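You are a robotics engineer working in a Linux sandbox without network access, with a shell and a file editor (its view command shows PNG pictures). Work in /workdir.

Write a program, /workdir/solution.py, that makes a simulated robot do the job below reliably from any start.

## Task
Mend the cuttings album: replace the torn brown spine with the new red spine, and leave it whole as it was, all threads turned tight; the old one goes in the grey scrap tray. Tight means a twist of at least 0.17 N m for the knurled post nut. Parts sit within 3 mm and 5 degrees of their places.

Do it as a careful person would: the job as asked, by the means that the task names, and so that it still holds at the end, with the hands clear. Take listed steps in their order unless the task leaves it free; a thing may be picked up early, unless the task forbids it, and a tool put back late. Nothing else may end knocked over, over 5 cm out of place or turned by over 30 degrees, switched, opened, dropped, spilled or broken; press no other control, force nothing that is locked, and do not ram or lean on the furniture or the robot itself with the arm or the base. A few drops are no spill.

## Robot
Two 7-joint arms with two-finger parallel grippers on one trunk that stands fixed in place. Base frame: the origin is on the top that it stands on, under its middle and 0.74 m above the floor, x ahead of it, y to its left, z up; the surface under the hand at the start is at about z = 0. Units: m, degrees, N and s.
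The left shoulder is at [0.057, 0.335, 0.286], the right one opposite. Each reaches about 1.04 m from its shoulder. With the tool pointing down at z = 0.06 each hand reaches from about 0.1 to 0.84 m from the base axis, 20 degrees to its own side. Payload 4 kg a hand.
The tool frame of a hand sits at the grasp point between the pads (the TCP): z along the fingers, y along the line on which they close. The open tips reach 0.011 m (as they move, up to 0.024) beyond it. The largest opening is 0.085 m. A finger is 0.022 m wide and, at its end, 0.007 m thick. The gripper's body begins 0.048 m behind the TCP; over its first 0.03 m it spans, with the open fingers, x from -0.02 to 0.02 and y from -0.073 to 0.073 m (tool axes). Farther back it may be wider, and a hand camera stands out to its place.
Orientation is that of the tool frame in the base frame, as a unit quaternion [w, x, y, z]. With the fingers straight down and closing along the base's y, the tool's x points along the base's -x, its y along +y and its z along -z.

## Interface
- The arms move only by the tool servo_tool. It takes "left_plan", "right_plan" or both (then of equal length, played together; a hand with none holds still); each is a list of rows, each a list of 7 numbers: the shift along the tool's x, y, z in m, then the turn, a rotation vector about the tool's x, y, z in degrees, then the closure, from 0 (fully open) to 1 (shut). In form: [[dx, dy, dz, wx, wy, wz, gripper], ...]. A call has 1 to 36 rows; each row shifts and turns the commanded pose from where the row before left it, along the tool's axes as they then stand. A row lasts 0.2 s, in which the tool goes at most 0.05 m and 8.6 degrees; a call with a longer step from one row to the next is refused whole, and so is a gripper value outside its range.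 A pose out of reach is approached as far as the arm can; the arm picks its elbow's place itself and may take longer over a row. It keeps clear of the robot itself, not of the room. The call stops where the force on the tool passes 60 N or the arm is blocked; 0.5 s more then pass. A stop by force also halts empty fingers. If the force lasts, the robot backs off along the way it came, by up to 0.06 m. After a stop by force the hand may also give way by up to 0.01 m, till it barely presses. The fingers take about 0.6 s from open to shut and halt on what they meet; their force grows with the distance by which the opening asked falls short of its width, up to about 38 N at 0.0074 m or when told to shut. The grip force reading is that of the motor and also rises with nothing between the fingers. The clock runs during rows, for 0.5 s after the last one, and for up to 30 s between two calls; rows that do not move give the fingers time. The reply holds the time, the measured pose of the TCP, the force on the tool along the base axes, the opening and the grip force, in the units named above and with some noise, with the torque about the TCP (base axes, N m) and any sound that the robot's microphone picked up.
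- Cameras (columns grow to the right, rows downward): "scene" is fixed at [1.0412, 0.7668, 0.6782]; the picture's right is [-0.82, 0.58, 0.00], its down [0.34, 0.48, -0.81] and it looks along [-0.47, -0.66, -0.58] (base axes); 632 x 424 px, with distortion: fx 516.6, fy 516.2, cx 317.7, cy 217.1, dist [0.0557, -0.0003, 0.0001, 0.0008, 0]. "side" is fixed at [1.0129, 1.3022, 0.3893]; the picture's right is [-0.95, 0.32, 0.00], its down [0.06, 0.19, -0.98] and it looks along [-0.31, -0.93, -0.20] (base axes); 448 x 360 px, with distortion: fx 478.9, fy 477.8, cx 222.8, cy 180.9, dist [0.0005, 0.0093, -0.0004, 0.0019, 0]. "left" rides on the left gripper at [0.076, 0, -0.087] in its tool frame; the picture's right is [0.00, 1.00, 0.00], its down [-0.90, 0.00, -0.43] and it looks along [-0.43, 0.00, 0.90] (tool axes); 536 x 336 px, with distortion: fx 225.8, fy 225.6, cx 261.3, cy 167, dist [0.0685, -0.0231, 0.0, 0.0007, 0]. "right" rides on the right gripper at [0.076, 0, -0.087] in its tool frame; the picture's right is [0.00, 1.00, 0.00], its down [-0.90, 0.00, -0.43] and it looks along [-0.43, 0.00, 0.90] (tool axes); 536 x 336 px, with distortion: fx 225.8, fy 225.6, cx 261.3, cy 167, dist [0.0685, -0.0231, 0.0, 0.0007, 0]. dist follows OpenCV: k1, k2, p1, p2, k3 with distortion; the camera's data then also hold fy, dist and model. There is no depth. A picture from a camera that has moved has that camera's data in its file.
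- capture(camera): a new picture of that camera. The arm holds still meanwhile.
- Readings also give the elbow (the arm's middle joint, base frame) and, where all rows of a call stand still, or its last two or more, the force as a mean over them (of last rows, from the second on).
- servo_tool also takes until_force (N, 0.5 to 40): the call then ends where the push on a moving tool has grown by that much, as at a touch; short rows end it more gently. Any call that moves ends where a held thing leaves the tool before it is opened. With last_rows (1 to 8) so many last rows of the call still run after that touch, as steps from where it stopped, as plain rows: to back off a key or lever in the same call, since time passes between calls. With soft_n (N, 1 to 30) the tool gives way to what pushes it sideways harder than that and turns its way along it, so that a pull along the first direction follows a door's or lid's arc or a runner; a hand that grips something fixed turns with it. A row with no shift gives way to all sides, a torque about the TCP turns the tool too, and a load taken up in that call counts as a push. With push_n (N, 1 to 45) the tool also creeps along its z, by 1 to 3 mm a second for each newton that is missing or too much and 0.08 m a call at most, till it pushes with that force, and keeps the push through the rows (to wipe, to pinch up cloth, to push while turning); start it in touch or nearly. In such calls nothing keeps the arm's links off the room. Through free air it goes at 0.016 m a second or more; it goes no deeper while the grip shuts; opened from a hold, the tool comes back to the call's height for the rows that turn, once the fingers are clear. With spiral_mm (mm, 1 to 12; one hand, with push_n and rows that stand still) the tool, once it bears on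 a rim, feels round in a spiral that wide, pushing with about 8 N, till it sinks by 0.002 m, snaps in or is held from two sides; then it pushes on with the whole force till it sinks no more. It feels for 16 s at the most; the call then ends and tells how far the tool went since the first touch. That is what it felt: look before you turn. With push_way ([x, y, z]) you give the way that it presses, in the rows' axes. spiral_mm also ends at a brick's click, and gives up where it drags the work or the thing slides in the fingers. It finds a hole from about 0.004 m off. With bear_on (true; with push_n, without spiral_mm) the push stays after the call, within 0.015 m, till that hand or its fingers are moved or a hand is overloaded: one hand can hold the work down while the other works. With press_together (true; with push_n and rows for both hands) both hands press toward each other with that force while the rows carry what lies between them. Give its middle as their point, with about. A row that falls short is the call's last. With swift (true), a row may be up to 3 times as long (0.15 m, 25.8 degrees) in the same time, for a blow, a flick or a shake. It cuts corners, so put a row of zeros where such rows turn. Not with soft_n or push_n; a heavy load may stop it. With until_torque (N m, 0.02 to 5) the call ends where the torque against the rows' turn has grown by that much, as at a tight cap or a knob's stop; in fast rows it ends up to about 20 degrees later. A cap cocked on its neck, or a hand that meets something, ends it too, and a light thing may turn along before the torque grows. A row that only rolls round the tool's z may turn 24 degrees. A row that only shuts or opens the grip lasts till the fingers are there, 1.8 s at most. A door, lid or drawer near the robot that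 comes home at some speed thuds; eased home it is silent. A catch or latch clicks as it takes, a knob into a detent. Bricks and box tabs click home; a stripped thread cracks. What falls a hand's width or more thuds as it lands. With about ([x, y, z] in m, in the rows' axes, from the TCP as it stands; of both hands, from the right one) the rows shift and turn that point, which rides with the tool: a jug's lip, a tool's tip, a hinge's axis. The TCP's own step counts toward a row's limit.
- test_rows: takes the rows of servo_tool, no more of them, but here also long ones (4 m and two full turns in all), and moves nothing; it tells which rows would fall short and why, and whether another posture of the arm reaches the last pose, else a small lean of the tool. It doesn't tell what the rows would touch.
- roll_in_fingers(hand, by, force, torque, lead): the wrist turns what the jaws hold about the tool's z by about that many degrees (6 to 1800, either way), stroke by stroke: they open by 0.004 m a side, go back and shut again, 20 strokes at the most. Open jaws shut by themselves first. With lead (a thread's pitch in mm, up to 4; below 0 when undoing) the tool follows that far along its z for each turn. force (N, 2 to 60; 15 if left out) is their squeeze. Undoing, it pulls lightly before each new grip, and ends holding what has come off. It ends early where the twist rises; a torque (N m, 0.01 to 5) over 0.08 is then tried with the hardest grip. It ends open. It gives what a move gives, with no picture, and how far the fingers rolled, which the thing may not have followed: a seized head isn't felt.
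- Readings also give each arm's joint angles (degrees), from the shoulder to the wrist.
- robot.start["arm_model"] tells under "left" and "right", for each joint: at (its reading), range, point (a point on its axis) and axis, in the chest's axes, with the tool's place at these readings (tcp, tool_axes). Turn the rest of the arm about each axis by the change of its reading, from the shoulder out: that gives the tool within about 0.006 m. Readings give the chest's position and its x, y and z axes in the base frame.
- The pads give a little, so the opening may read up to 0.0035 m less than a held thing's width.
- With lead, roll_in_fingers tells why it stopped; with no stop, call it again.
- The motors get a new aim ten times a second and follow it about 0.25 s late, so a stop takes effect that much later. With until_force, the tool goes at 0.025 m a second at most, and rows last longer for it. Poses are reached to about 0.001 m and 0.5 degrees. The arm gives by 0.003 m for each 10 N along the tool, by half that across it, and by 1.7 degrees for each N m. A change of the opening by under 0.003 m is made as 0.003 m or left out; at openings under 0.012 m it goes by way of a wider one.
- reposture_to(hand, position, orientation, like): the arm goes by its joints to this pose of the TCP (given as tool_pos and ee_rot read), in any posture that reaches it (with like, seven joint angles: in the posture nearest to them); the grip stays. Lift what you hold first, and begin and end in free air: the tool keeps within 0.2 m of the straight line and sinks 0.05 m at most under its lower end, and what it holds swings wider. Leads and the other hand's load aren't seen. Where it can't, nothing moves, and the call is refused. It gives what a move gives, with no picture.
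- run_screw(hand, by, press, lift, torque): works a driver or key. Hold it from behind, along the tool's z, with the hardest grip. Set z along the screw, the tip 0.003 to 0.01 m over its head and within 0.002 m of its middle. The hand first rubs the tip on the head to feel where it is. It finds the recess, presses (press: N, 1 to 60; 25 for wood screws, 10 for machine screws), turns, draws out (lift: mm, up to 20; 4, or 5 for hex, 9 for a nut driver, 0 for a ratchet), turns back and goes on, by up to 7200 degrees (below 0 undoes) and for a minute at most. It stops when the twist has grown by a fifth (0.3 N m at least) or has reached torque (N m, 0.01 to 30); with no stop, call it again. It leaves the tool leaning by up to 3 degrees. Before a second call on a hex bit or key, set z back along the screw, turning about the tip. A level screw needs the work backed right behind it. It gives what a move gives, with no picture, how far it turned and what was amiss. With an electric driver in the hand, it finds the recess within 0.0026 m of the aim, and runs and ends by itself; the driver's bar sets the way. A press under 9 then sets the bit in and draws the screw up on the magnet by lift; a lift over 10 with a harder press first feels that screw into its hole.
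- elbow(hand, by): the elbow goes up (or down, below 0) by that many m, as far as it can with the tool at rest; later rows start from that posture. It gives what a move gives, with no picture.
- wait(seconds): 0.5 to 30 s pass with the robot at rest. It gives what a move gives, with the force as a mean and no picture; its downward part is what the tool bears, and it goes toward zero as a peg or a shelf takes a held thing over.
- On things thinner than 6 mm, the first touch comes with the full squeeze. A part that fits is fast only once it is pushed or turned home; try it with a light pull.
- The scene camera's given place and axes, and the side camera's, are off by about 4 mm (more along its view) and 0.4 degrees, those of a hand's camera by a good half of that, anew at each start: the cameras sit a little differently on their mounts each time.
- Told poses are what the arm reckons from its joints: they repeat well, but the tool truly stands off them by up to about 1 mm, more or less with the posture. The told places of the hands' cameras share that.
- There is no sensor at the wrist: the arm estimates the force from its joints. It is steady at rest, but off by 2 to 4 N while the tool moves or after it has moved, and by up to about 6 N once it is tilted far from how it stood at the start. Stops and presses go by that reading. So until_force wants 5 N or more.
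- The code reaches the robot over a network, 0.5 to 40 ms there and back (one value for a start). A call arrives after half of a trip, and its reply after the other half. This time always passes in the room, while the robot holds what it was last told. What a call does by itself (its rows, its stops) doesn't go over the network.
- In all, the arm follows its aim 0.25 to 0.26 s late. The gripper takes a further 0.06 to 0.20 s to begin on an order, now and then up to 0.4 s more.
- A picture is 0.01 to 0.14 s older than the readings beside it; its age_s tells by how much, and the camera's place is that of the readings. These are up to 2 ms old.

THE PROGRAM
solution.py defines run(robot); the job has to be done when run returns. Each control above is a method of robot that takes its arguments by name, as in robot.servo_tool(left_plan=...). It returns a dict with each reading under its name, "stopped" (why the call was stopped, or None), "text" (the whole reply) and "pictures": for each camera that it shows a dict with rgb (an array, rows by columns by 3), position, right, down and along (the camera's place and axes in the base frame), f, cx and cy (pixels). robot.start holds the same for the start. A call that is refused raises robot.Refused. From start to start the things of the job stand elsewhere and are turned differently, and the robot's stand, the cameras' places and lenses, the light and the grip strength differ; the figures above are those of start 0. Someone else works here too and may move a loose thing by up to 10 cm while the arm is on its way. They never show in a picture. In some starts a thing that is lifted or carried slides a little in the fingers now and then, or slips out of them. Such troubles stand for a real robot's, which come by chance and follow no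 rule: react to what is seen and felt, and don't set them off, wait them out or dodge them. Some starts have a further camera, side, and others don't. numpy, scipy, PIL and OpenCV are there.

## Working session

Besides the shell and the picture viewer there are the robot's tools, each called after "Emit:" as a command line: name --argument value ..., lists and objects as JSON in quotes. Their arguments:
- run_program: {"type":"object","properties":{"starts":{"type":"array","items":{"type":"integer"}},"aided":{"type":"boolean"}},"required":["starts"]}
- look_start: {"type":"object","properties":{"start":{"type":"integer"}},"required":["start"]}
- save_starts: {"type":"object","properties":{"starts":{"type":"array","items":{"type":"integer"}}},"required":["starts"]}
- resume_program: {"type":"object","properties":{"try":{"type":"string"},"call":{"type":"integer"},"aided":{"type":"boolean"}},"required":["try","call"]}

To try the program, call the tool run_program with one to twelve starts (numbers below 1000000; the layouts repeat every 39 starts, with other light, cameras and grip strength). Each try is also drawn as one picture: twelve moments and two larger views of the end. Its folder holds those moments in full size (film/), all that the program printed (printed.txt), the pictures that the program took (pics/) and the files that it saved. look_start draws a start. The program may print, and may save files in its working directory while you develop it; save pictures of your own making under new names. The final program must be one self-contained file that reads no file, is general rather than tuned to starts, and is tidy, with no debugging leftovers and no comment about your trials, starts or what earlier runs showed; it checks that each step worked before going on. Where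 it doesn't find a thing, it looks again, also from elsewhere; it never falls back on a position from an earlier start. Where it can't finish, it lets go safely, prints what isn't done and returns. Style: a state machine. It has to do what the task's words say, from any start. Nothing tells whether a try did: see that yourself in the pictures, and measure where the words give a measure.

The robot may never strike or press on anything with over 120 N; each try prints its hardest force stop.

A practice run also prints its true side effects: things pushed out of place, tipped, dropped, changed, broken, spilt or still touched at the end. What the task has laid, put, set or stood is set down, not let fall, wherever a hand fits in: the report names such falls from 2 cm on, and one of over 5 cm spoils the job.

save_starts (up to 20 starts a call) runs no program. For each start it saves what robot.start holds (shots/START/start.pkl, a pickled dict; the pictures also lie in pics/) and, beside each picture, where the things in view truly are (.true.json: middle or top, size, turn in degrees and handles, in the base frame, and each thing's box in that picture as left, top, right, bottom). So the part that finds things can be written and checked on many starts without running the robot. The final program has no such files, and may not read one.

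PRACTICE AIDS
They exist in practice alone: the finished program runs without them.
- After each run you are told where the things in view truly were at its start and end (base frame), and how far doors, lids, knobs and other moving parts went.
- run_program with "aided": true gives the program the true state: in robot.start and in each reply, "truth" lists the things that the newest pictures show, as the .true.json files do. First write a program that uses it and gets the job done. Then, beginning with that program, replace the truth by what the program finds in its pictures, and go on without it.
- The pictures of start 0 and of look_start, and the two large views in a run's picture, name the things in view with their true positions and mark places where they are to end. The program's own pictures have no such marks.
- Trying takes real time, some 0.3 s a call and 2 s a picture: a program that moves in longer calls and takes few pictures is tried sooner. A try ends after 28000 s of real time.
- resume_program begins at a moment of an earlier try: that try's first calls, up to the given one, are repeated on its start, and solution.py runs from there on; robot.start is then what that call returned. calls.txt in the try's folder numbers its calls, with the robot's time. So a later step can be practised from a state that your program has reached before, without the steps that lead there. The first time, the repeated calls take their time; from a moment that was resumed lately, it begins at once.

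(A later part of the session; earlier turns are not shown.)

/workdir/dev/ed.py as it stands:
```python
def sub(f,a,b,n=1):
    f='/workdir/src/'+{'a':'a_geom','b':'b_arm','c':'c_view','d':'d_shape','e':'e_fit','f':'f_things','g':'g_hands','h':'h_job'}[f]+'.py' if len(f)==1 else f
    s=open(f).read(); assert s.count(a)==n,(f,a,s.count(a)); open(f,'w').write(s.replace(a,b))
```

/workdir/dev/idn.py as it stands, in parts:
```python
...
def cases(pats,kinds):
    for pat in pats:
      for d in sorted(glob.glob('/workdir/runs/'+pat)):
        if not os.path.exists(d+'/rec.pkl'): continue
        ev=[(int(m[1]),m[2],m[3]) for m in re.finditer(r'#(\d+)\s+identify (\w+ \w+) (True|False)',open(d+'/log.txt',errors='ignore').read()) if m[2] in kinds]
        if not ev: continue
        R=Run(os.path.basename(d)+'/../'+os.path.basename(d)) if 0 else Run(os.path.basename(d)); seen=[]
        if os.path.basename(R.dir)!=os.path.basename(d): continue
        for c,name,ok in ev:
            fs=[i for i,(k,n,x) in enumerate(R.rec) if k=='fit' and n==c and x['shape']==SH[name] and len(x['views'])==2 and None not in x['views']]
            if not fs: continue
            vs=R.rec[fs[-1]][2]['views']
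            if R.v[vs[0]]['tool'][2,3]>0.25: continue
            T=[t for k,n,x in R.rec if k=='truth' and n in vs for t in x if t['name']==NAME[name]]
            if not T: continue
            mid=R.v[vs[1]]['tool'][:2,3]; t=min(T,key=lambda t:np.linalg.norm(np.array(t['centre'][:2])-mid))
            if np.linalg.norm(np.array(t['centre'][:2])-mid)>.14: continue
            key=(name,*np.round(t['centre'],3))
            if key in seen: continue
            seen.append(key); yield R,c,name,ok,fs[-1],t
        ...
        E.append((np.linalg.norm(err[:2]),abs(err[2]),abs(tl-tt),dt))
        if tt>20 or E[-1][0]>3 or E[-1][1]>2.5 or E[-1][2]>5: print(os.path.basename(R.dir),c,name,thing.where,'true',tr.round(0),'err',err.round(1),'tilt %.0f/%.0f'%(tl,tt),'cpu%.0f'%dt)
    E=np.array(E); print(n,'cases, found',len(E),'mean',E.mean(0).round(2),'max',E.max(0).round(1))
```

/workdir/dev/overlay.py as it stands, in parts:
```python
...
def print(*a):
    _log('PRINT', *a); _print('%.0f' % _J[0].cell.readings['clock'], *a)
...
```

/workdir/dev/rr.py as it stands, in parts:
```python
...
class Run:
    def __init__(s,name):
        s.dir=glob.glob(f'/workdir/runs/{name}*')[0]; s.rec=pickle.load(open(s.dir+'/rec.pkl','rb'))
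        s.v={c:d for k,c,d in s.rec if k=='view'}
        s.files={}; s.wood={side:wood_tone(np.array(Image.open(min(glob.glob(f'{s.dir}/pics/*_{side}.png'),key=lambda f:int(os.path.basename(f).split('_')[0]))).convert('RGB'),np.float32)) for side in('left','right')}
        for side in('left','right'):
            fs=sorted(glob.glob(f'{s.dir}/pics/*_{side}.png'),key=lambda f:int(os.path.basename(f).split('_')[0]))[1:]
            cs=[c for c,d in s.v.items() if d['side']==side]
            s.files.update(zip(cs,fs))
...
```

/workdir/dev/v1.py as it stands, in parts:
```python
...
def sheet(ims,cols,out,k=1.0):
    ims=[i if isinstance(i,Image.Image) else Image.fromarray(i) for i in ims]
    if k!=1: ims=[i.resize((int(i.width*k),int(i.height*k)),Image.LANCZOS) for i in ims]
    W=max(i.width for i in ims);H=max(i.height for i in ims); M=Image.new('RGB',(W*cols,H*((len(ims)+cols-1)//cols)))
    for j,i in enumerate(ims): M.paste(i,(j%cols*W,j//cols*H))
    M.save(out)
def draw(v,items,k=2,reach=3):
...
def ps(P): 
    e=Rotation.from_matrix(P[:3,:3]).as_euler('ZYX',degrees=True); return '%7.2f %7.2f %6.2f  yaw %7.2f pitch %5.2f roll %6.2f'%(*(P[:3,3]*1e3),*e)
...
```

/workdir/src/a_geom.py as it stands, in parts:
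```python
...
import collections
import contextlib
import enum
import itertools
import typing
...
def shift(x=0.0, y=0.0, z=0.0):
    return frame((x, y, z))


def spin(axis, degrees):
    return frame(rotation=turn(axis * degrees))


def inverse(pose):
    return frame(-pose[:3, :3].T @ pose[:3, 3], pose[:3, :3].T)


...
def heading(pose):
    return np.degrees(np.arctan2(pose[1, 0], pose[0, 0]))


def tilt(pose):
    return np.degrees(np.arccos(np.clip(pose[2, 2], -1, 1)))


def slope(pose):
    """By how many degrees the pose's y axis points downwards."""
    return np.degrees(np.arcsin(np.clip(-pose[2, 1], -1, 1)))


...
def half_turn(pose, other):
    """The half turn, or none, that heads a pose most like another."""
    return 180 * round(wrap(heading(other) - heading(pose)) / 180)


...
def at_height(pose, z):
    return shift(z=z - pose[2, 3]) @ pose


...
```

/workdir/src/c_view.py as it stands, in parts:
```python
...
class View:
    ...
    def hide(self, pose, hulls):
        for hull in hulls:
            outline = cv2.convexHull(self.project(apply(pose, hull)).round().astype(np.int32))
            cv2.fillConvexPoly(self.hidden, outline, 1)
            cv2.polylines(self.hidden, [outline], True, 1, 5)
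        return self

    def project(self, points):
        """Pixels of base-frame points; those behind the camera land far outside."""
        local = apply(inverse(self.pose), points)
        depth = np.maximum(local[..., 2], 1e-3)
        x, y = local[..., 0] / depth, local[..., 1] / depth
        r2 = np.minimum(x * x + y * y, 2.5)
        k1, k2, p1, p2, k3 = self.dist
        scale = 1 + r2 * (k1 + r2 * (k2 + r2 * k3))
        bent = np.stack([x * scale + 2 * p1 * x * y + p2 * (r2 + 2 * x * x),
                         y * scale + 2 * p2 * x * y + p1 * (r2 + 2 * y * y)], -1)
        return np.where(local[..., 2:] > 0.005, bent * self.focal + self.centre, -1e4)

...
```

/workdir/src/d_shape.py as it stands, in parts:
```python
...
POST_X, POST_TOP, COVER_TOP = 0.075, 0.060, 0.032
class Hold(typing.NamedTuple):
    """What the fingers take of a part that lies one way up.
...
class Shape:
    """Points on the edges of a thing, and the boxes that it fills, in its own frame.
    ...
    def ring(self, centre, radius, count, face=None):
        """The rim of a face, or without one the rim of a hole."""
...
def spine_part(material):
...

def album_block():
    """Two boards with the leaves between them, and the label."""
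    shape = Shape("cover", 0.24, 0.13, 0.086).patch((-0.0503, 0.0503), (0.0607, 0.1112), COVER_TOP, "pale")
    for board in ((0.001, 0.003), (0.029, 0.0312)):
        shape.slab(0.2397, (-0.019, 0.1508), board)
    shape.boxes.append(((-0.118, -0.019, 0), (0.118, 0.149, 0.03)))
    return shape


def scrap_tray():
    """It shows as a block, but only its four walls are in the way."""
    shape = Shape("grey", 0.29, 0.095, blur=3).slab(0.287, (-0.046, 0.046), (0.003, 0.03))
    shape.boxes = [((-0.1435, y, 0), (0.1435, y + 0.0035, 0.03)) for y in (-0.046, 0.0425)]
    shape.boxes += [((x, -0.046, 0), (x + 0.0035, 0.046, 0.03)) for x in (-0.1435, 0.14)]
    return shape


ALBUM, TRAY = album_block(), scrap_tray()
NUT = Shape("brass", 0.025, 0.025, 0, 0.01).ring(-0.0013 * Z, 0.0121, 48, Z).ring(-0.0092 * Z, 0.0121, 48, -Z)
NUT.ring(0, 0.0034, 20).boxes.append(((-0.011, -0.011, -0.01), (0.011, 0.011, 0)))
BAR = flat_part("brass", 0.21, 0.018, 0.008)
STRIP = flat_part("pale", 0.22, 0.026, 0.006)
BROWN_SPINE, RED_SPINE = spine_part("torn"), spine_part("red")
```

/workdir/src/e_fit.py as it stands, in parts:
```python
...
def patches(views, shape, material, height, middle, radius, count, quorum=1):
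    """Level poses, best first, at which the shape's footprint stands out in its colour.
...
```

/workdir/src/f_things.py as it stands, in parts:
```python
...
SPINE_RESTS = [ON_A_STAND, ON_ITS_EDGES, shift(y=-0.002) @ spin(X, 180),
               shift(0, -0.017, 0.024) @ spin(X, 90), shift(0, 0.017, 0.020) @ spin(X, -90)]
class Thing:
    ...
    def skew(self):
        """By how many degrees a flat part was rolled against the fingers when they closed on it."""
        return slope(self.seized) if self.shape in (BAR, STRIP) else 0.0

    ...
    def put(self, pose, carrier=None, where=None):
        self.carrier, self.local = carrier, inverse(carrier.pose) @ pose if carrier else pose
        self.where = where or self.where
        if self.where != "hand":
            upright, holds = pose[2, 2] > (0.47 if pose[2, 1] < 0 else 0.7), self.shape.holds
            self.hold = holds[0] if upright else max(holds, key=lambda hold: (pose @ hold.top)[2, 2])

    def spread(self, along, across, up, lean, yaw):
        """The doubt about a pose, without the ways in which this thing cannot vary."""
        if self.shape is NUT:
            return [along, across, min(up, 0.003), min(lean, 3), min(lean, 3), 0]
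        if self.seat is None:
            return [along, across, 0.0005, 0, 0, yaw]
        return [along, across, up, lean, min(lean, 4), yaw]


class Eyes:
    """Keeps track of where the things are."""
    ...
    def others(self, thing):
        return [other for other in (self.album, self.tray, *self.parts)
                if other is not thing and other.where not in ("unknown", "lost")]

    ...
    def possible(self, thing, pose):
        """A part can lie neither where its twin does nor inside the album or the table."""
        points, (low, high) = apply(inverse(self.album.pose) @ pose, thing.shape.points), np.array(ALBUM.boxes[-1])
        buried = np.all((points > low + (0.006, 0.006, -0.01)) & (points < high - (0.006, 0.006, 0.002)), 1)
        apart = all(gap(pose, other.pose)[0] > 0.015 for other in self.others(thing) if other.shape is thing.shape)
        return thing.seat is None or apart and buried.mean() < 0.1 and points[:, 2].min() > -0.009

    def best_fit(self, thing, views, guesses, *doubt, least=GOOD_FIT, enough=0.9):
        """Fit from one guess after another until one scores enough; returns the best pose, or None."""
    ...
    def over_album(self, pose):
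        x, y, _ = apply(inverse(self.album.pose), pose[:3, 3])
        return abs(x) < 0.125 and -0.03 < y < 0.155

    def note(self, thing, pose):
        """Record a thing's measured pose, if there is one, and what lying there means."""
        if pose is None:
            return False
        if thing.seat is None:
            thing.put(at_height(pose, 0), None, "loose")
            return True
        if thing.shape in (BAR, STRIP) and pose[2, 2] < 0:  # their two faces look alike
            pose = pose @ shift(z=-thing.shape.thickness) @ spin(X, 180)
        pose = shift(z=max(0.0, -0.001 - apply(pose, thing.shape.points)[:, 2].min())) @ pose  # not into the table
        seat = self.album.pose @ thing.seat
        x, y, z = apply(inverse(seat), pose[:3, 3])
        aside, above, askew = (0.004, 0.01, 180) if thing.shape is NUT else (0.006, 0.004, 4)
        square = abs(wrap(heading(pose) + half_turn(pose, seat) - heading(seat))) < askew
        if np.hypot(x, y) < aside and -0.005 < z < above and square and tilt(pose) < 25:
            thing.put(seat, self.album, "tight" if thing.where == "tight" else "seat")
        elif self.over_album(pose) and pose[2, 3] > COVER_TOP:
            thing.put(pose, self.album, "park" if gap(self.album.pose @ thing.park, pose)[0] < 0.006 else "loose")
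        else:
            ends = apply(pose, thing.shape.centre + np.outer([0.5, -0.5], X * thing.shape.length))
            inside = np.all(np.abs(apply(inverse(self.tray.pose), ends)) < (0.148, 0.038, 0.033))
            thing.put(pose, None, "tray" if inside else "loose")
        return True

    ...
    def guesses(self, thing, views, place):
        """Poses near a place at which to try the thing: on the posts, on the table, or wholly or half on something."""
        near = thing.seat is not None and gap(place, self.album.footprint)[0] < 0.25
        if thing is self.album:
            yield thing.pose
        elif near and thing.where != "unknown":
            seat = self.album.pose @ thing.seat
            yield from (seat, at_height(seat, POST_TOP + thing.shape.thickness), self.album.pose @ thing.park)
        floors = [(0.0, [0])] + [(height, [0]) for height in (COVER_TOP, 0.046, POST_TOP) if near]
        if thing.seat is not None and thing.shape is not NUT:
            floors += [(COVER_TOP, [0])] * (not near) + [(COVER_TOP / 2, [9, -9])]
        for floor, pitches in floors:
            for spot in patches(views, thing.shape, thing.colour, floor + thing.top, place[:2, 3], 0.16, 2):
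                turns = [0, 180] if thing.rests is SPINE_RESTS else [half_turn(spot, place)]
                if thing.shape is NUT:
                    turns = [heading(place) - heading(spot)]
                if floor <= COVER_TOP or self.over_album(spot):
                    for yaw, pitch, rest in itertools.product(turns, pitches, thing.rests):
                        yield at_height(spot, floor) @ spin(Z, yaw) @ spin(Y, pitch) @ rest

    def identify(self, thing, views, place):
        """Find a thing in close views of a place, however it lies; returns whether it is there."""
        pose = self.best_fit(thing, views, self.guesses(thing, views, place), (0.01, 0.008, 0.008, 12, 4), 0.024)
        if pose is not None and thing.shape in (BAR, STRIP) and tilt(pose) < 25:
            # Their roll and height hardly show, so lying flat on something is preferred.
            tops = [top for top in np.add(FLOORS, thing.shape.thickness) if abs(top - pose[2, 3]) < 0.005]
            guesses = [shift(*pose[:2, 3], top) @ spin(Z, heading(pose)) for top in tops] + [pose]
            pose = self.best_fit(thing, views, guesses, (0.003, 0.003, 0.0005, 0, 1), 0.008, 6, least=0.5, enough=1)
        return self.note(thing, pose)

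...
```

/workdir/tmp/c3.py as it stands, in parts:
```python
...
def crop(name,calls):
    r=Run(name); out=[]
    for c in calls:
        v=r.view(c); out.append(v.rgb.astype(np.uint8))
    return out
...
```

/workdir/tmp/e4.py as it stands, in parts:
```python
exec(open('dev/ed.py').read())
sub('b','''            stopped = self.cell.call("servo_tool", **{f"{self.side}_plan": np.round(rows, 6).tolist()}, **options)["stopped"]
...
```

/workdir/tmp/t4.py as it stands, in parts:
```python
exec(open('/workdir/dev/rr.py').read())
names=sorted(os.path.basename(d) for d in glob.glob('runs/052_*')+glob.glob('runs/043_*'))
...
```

```bash
cd /workdir; cp -r src bak/src_before_tilted_nut; python - <<'E'
exec(open('dev/ed.py').read())
sub('a', "import contextlib\n", "import contextlib\nimport copy\n")
sub('c', """    def project(self, points):""", """    def without(self, things):
        \"\"\"The same view with these things hidden.\"\"\"
        view = copy.copy(self)
        view.hidden = self.hidden.copy()
        for thing in things:
            view.hide(thing.pose, [thing.shape.points])
        return view

    def project(self, points):""")
sub('d', """def album_block():""", """def post_nut():
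    \"\"\"One that leans on something or stands on its rim is held across its level diameter.\"\"\"
    shape = Shape("brass", 0.025, 0.025, 0, 0.01).ring(-0.0013 * Z, 0.0121, 48, Z).ring(-0.0092 * Z, 0.0121, 48, -Z)
    shape.ring(0, 0.0034, 20).boxes.append(((-0.011, -0.011, -0.01), (0.011, 0.011, 0)))
    shape.holds += [Hold(shift(z=-0.005) @ spin(X, lean) @ shift(z=half) @ spin(Z, 90), 0.025, half + 0.005, 2 * half)
                    for lean, half in ((30, 0.0103), (60, 0.0129), (90, 0.0121))]
    return shape


def album_block():""")
sub('d', """ALBUM, TRAY = album_block(), scrap_tray()
NUT = Shape("brass", 0.025, 0.025, 0, 0.01).ring(-0.0013 * Z, 0.0121, 48, Z).ring(-0.0092 * Z, 0.0121, 48, -Z)
NUT.ring(0, 0.0034, 20).boxes.append(((-0.011, -0.011, -0.01), (0.011, 0.011, 0)))
""", """ALBUM, TRAY, NUT = album_block(), scrap_tray(), post_nut()
""")
sub('f', """        return slope(self.seized) if self.shape in (BAR, STRIP) else 0.0""", """        return slope(self.seized) if self.shape in FLAT else 0.0""")
sub('d', """BROWN_SPINE, RED_SPINE = spine_part("torn"), spine_part("red")
""", """BROWN_SPINE, RED_SPINE = spine_part("torn"), spine_part("red")
FLAT = (NUT, BAR, STRIP)  # their two faces look alike
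""")
sub('f', """            upright, holds = pose[2, 2] > (0.47 if pose[2, 1] < 0 else 0.7), self.shape.holds
""", """            holds = self.shape.holds
            upright = self.shape is not NUT and pose[2, 2] > (0.47 if pose[2, 1] < 0 else 0.7)
""")
sub('f', """            return [along, across, min(up, 0.003), min(lean, 3), min(lean, 3), 0]""", """            return [along, across, min(up, 0.003), lean, lean, 0]""")
sub('f', """        if thing.shape in (BAR, STRIP) and pose[2, 2] < 0:  # their two faces look alike
            pose = pose @ shift(z=-thing.shape.thickness) @ spin(X, 180)
""", """        if thing.shape in FLAT and pose[2, 2] < 0:
            pose = pose @ shift(z=-thing.shape.thickness) @ spin(X, 180)
        if thing.shape is NUT and tilt(pose) > 15:  # let it slope along its y, as its holds do
            pose = pose @ spin(Z, np.degrees(np.arctan2(pose[2, 0], -pose[2, 1])))
""")
sub('f', """        for floor, pitches in floors:
            for spot in patches(views, thing.shape, thing.colour, floor + thing.top, place[:2, 3], 0.16, 2):
                turns = [0, 180] if thing.rests is SPINE_RESTS else [half_turn(spot, place)]
                if thing.shape is NUT:
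                    turns = [heading(place) - heading(spot)]
                if floor <= COVER_TOP or self.over_album(spot):
                    for yaw, pitch, rest in itertools.product(turns, pitches, thing.rests):
                        yield at_height(spot, floor) @ spin(Z, yaw) @ spin(Y, pitch) @ rest
""", """        bare = [view.without(other for other in self.others(thing) if other.colour == thing.colour) for view in views]
        for floor, pitches in floors:
            low = floor <= COVER_TOP
            for spot in patches(bare if low else views, thing.shape, thing.colour, floor + thing.top, place[:2, 3], 0.16, 2):
                turns = [0, 180] if thing.rests is SPINE_RESTS else [half_turn(spot, place)]
                if thing.shape is NUT:
                    turns = heading(place) - heading(spot) + np.arange(0, 360, 45)
                if low or self.over_album(spot):
                    for yaw, pitch, rest in itertools.product(turns, pitches, thing.rests):
                        yield at_height(spot, floor) @ spin(Z, yaw) @ spin(Y, pitch) @ rest
""")
sub('f', """        pose = self.best_fit(thing, views, self.guesses(thing, views, place), (0.01, 0.008, 0.008, 12, 4), 0.024)
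        if pose is not None and thing.shape in (BAR, STRIP) and tilt(pose) < 25:
""", """        views = [view.without(other for other in self.others(thing) if other.shape is thing.shape) for view in views]
        pose = self.best_fit(thing, views, self.guesses(thing, views, place), (0.01, 0.008, 0.008, 12, 4), 0.024)
        if pose is not None and thing.shape in FLAT and tilt(pose) < 25:
""")
E
cat > tmp/t5.py <<'E'
"""replay every identify of a nut in the given runs"""
exec(open('/workdir/dev/rr.py').read())
import time
verbose='-v' in sys.argv
def eyes_for(rec):
    e=Eyes(None); nuts=list(e.nuts[1:])
    for t in (e.album,e.tray,*e.parts): t.carrier=None; t.where='unknown'
    M=dict(ALBUM=e.album,TRAY=e.tray,BAR=e.bar,STRIP=e.strip,BROWN_SPINE=e.old,RED_SPINE=e.new,NUT=e.nuts[1])
    for n,p in rec['others']: M[n].put(p,None,'loose')
    return e
fit0=Eyes.fit; N=[0]
def fit(self,thing,views,guess,*a,**k):
    r=fit0(self,thing,views,guess,*a,**k); N[0]+=1
    if verbose and r[1]>.55: print('     %.2f'%r[1],ps(inverse(self.album.pose)@guess),'->',ps(inverse(self.album.pose)@r[0]),'tilt %.0f'%tilt(r[0]),self.possible(thing,r[0]))
    S[0]=max(S[0],r[1]); return r
Eyes.fit=fit; S=[0]; ims=[]
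for pat in [a for a in sys.argv[1:] if a!='-v']:
  for d in sorted(glob.glob(f'runs/{pat}')):
    if not os.path.exists(d+'/rec.pkl'): continue
    L=[l for l in open(d+'/log.txt',errors='ignore') if 'identify post nut' in l]
    if not L: continue
    R=Run(os.path.basename(d))
    for l in L[:int(os.environ.get('MAX',3))]:
        call=int(l.split('#')[1].split()[0])
        idx=[i for i,(k,c,r) in enumerate(R.rec) if k=='fit' and c==call and r['shape']=='NUT' and len(r['views'])==2]
        if not idx: continue
        rec=R.rec[idx[0]][2]; f=R.fit(idx[0]); e=eyes_for(rec); nut=e.nuts[0]
        tool=f['views'][1].tool; place=shift(*tool[:2,3])@spin(Z,heading(e.album.pose)); nut.put(place,None,'lost')
        t=time.time(); N[0]=0; S[0]=0; ok=e.identify(nut,f['views'],place)
        print(d[5:],call,'was',' '.join(l.split()[5:13]),'| now',ok,nut.where,' '.join(ps(nut.pose).split()[:3]),'tilt %.0f'%tilt(nut.pose),'hold',[h is nut.hold for h in NUT.holds].index(True),'best %.2f n%d %.1fs'%(S[0],N[0],time.time()-t))
        if ok:
            for v in f['views']:
                im=draw(v,[(NUT,nut.pose,f['others'])],4); u=(v.project(nut.pose[:3,3])*4).astype(int); ims.append(im.crop((u[0]-130,u[1]-130,u[0]+130,u[1]+130)))
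if ims: sheet(ims[:36],6,'tmp/t5.png')
E
MAX=4 python tmp/t5.py 052_start2062 -v
```

```text
     0.79   78.17   21.06  42.00  yaw    0.00 pitch  0.00 roll   0.00 ->   78.98   20.66  42.39  yaw   -0.22 pitch -4.96 roll   4.68 tilt 7 True
     0.74   80.67   21.06  46.63  yaw  -90.00 pitch  0.00 roll -30.00 ->   78.82   20.13  47.46  yaw  -91.59 pitch  2.50 roll -34.49 tilt 35 True
     0.77   82.50   21.06  47.40  yaw  -90.00 pitch  0.00 roll -60.00 ->   78.43   16.16  50.96  yaw  -89.08 pitch -0.54 roll -59.06 tilt 59 True
     0.80   78.17   21.06  42.00  yaw   45.00 pitch  0.00 roll   0.00 ->   79.26   20.76  41.84  yaw   44.71 pitch -9.55 roll   2.79 tilt 10 True
     0.85   79.93   22.83  46.63  yaw  -45.00 pitch  0.00 roll -30.00 ->   78.36   24.62  45.01  yaw  -39.51 pitch -9.69 roll -28.96 tilt 30 True
     0.68   81.23   24.12  47.40  yaw  -45.00 pitch  0.00 roll -60.00 ->   79.13   24.40  49.22  yaw  -44.39 pitch -0.26 roll -64.93 tilt 65 True
     0.79   78.17   21.06  42.00  yaw   90.00 pitch  0.00 roll   0.00 ->   78.86   20.64  42.58  yaw   90.19 pitch -4.89 roll  -5.11 tilt 7 True
     0.78   78.17   23.56  46.63  yaw   -0.00 pitch  0.00 roll -30.00 ->   76.41   24.25  48.21  yaw    1.11 pitch -1.87 roll -31.48 tilt 32 True
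     0.74   78.17   25.39  47.40  yaw   -0.00 pitch  0.00 roll -60.00 ->   75.40   24.91  49.69  yaw    0.51 pitch -0.35 roll -55.58 tilt 56 True
     0.80   78.17   21.06  42.00  yaw  135.00 pitch  0.00 roll   0.00 ->   79.25   20.75  41.91  yaw  135.14 pitch -2.16 roll  -9.72 tilt 10 True
     0.71   76.40   22.83  46.63  yaw   45.00 pitch  0.00 roll -30.00 ->   76.54   24.34  45.80  yaw   39.77 pitch  9.51 roll -24.82 tilt 26 True
     0.70   75.10   24.12  47.40  yaw   45.00 pitch  0.00 roll -60.00 ->   73.48   24.84  47.25  yaw   37.10 pitch  4.48 roll -60.39 tilt 60 True
     0.65   74.63   24.60  44.10  yaw   45.00 pitch -0.00 roll -90.00 ->   72.12   23.99  50.25  yaw   45.06 pitch -0.02 roll -82.61 tilt 83 True
     0.79   78.17   21.06  42.00  yaw  180.00 pitch  0.00 roll   0.00 ->   78.98   20.66  42.39  yaw  179.78 pitch  4.96 roll  -4.68 tilt 7 True
     0.66   75.67   21.06  46.63  yaw   90.00 pitch  0.00 roll -30.00 ->   74.00   20.61  49.15  yaw   89.99 pitch  0.01 roll -27.64 tilt 28 True
     0.70   73.84   21.06  47.40  yaw   90.00 pitch  0.00 roll -60.00 ->   73.94   21.78  43.74  yaw   90.65 pitch -0.43 roll -54.13 tilt 54 True
     0.70   73.17   21.06  44.10  yaw   90.00 pitch  0.00 roll -90.00 ->   75.86   21.51  41.36  yaw   90.09 pitch  0.02 roll -87.83 tilt 88 True
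     0.80   78.17   21.06  42.00  yaw -135.00 pitch  0.00 roll   0.00 ->   79.26   20.76  41.84  yaw -135.29 pitch  9.55 roll  -2.79 tilt 10 True
     0.78   76.40   19.29  46.63  yaw  135.00 pitch  0.00 roll -30.00 ->   76.91   19.95  45.11  yaw  138.14 pitch -6.25 roll -24.71 tilt 25 True
     0.70   75.10   18.00  47.40  yaw  135.00 pitch  0.00 roll -60.00 ->   72.59   17.80  47.20  yaw  140.55 pitch -3.15 roll -61.65 tilt 62 True
     0.65   74.63   17.52  44.10  yaw  135.00 pitch  0.00 roll -90.00 ->   72.68   18.60  48.25  yaw  135.05 pitch -0.01 roll -86.23 tilt 86 True
     0.79   78.17   21.06  42.00  yaw  -90.00 pitch  0.00 roll   0.00 ->   78.86   20.64  42.58  yaw  -89.81 pitch  4.89 roll   5.11 tilt 7 True
     0.82   78.17   18.56  46.63  yaw  180.00 pitch  0.00 roll -30.00 ->   77.46   17.11  47.91  yaw -176.31 pitch -6.09 roll -32.64 tilt 33 True
     0.85   78.17   16.73  47.40  yaw  180.00 pitch  0.00 roll -60.00 ->   76.93   15.20  51.59  yaw -173.06 pitch -4.12 roll -58.25 tilt 58 True
     0.69   78.17   16.06  44.10  yaw  180.00 pitch  0.00 roll -90.00 ->   76.38   16.67  44.39  yaw -173.07 pitch -0.06 roll -90.12 tilt 90 True
     0.80   78.17   21.06  42.00  yaw  -45.00 pitch  0.00 roll   0.00 ->   79.25   20.75  41.91  yaw  -44.86 pitch  2.16 roll   9.72 tilt 10 True
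     0.80   79.93   19.29  46.63  yaw -135.00 pitch  0.00 roll -30.00 ->   78.45   20.03  44.51  yaw -137.70 pitch  4.85 roll -27.28 tilt 28 True
     0.78   81.23   18.00  47.40  yaw -135.00 pitch  0.00 roll -60.00 ->   78.56   15.76  50.70  yaw -142.46 pitch  4.78 roll -54.72 tilt 55 True
     0.91   81.70   17.52  44.10  yaw -135.00 pitch  0.00 roll -90.00 ->   80.80   16.05  45.95  yaw -133.94 pitch  0.24 roll -98.29 tilt 98 True
052_start2062 474 was True loose 562.3 -29.2 69.7 y87.9 p-0.3 r-0.6 | now True loose 617.85 109.27 47.40 tilt 82 hold 3 best 0.91 n67 0.7s
     0.74   75.28   23.37  42.00  yaw    0.00 pitch  0.00 roll   0.00 ->   80.22   21.96  42.26  yaw    0.11 pitch -4.16 roll  -3.51 tilt 5 True
     0.73   77.78   23.37  46.63  yaw  -90.00 pitch  0.00 roll -30.00 ->   81.34   20.76  45.50  yaw  -89.24 pitch -1.30 roll -29.49 tilt 30 True
     0.58   79.61   23.37  47.40  yaw  -90.00 pitch  0.00 roll -60.00 ->   79.99   21.92  47.50  yaw  -88.61 pitch -0.81 roll -59.30 tilt 59 True
     0.61   80.28   23.37  44.10  yaw  -90.00 pitch  0.00 roll -90.00 ->   80.92   20.78  47.70  yaw  -86.57 pitch  0.19 roll -96.82 tilt 97 True
     0.77   75.28   23.37  42.00  yaw   45.00 pitch  0.00 roll   0.00 ->   79.59   21.88  42.27  yaw   45.00 pitch -1.82 roll  -0.03 tilt 2 True
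     0.91   77.05   25.14  46.63  yaw  -45.00 pitch  0.00 roll -30.00 ->   78.45   24.64  46.48  yaw  -40.71 pitch -7.42 roll -29.84 tilt 31 True
052_start2062 485 was False loose 562.3 -29.2 69.7 y87.9 p-0.3 r-0.6 | now True loose 616.30 114.12 46.48 tilt 31 hold 1 best 0.91 n9 0.2s
     0.59 -111.30  152.37  15.40  yaw   -0.00 pitch  0.00 roll -60.00 -> -110.70  152.27  15.42  yaw    0.30 pitch -0.17 roll -59.89 tilt 60 True
     0.62 -114.36  151.10  15.40  yaw   45.00 pitch  0.00 roll -60.00 -> -112.31  151.26  16.75  yaw   44.71 pitch  0.16 roll -59.97 tilt 60 True
     0.57  -87.99   -3.08  58.10  yaw -135.00 pitch  0.00 roll -90.00 ->  -88.36   -4.30  57.87  yaw -148.38 pitch -0.48 roll -94.51 tilt 95 True
     0.57  -91.66    8.35  75.40  yaw   -0.00 pitch  0.00 roll -60.00 ->  -91.29    9.50  71.50  yaw    1.13 pitch -0.71 roll -54.63 tilt 55 True
     0.70  -59.54   10.22  72.10  yaw   -0.00 pitch  0.00 roll -90.00 ->  -59.08   11.24  69.81  yaw   -2.16 pitch  0.01 roll -89.75 tilt 90 True
052_start2062 511 was True loose 542.3 -48.4 68.9 y-0.0 p0.1 r-0.0 | now True loose 624.60 -23.81 69.81 tilt 90 hold 3 best 0.70 n195 3.3s
     0.56 -240.92   72.03  46.63  yaw   45.00 pitch  0.00 roll -30.00 -> -241.22   65.62  47.59  yaw   43.97 pitch  1.82 roll -29.53 tilt 30 True
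     0.58 -241.65   70.26  46.63  yaw   90.00 pitch  0.00 roll -30.00 -> -242.58   67.85  46.25  yaw   91.19 pitch -2.17 roll -28.23 tilt 28 True
     0.69  -91.89    7.46  58.10  yaw   -0.00 pitch  0.00 roll -90.00 ->  -95.28    9.85  56.32  yaw    1.44 pitch  0.02 roll -89.82 tilt 90 True
     0.59   52.79   -0.08  75.40  yaw  180.00 pitch  0.00 roll -60.00 ->   54.24   -0.35  75.96  yaw  175.38 pitch  2.63 roll -60.65 tilt 61 True
052_start2062 521 was False loose 542.3 -48.4 68.9 y-0.0 p0.1 r-0.0 | now True loose 624.64 -60.04 56.32 tilt 90 hold 3 best 0.69 n163 2.8s
```

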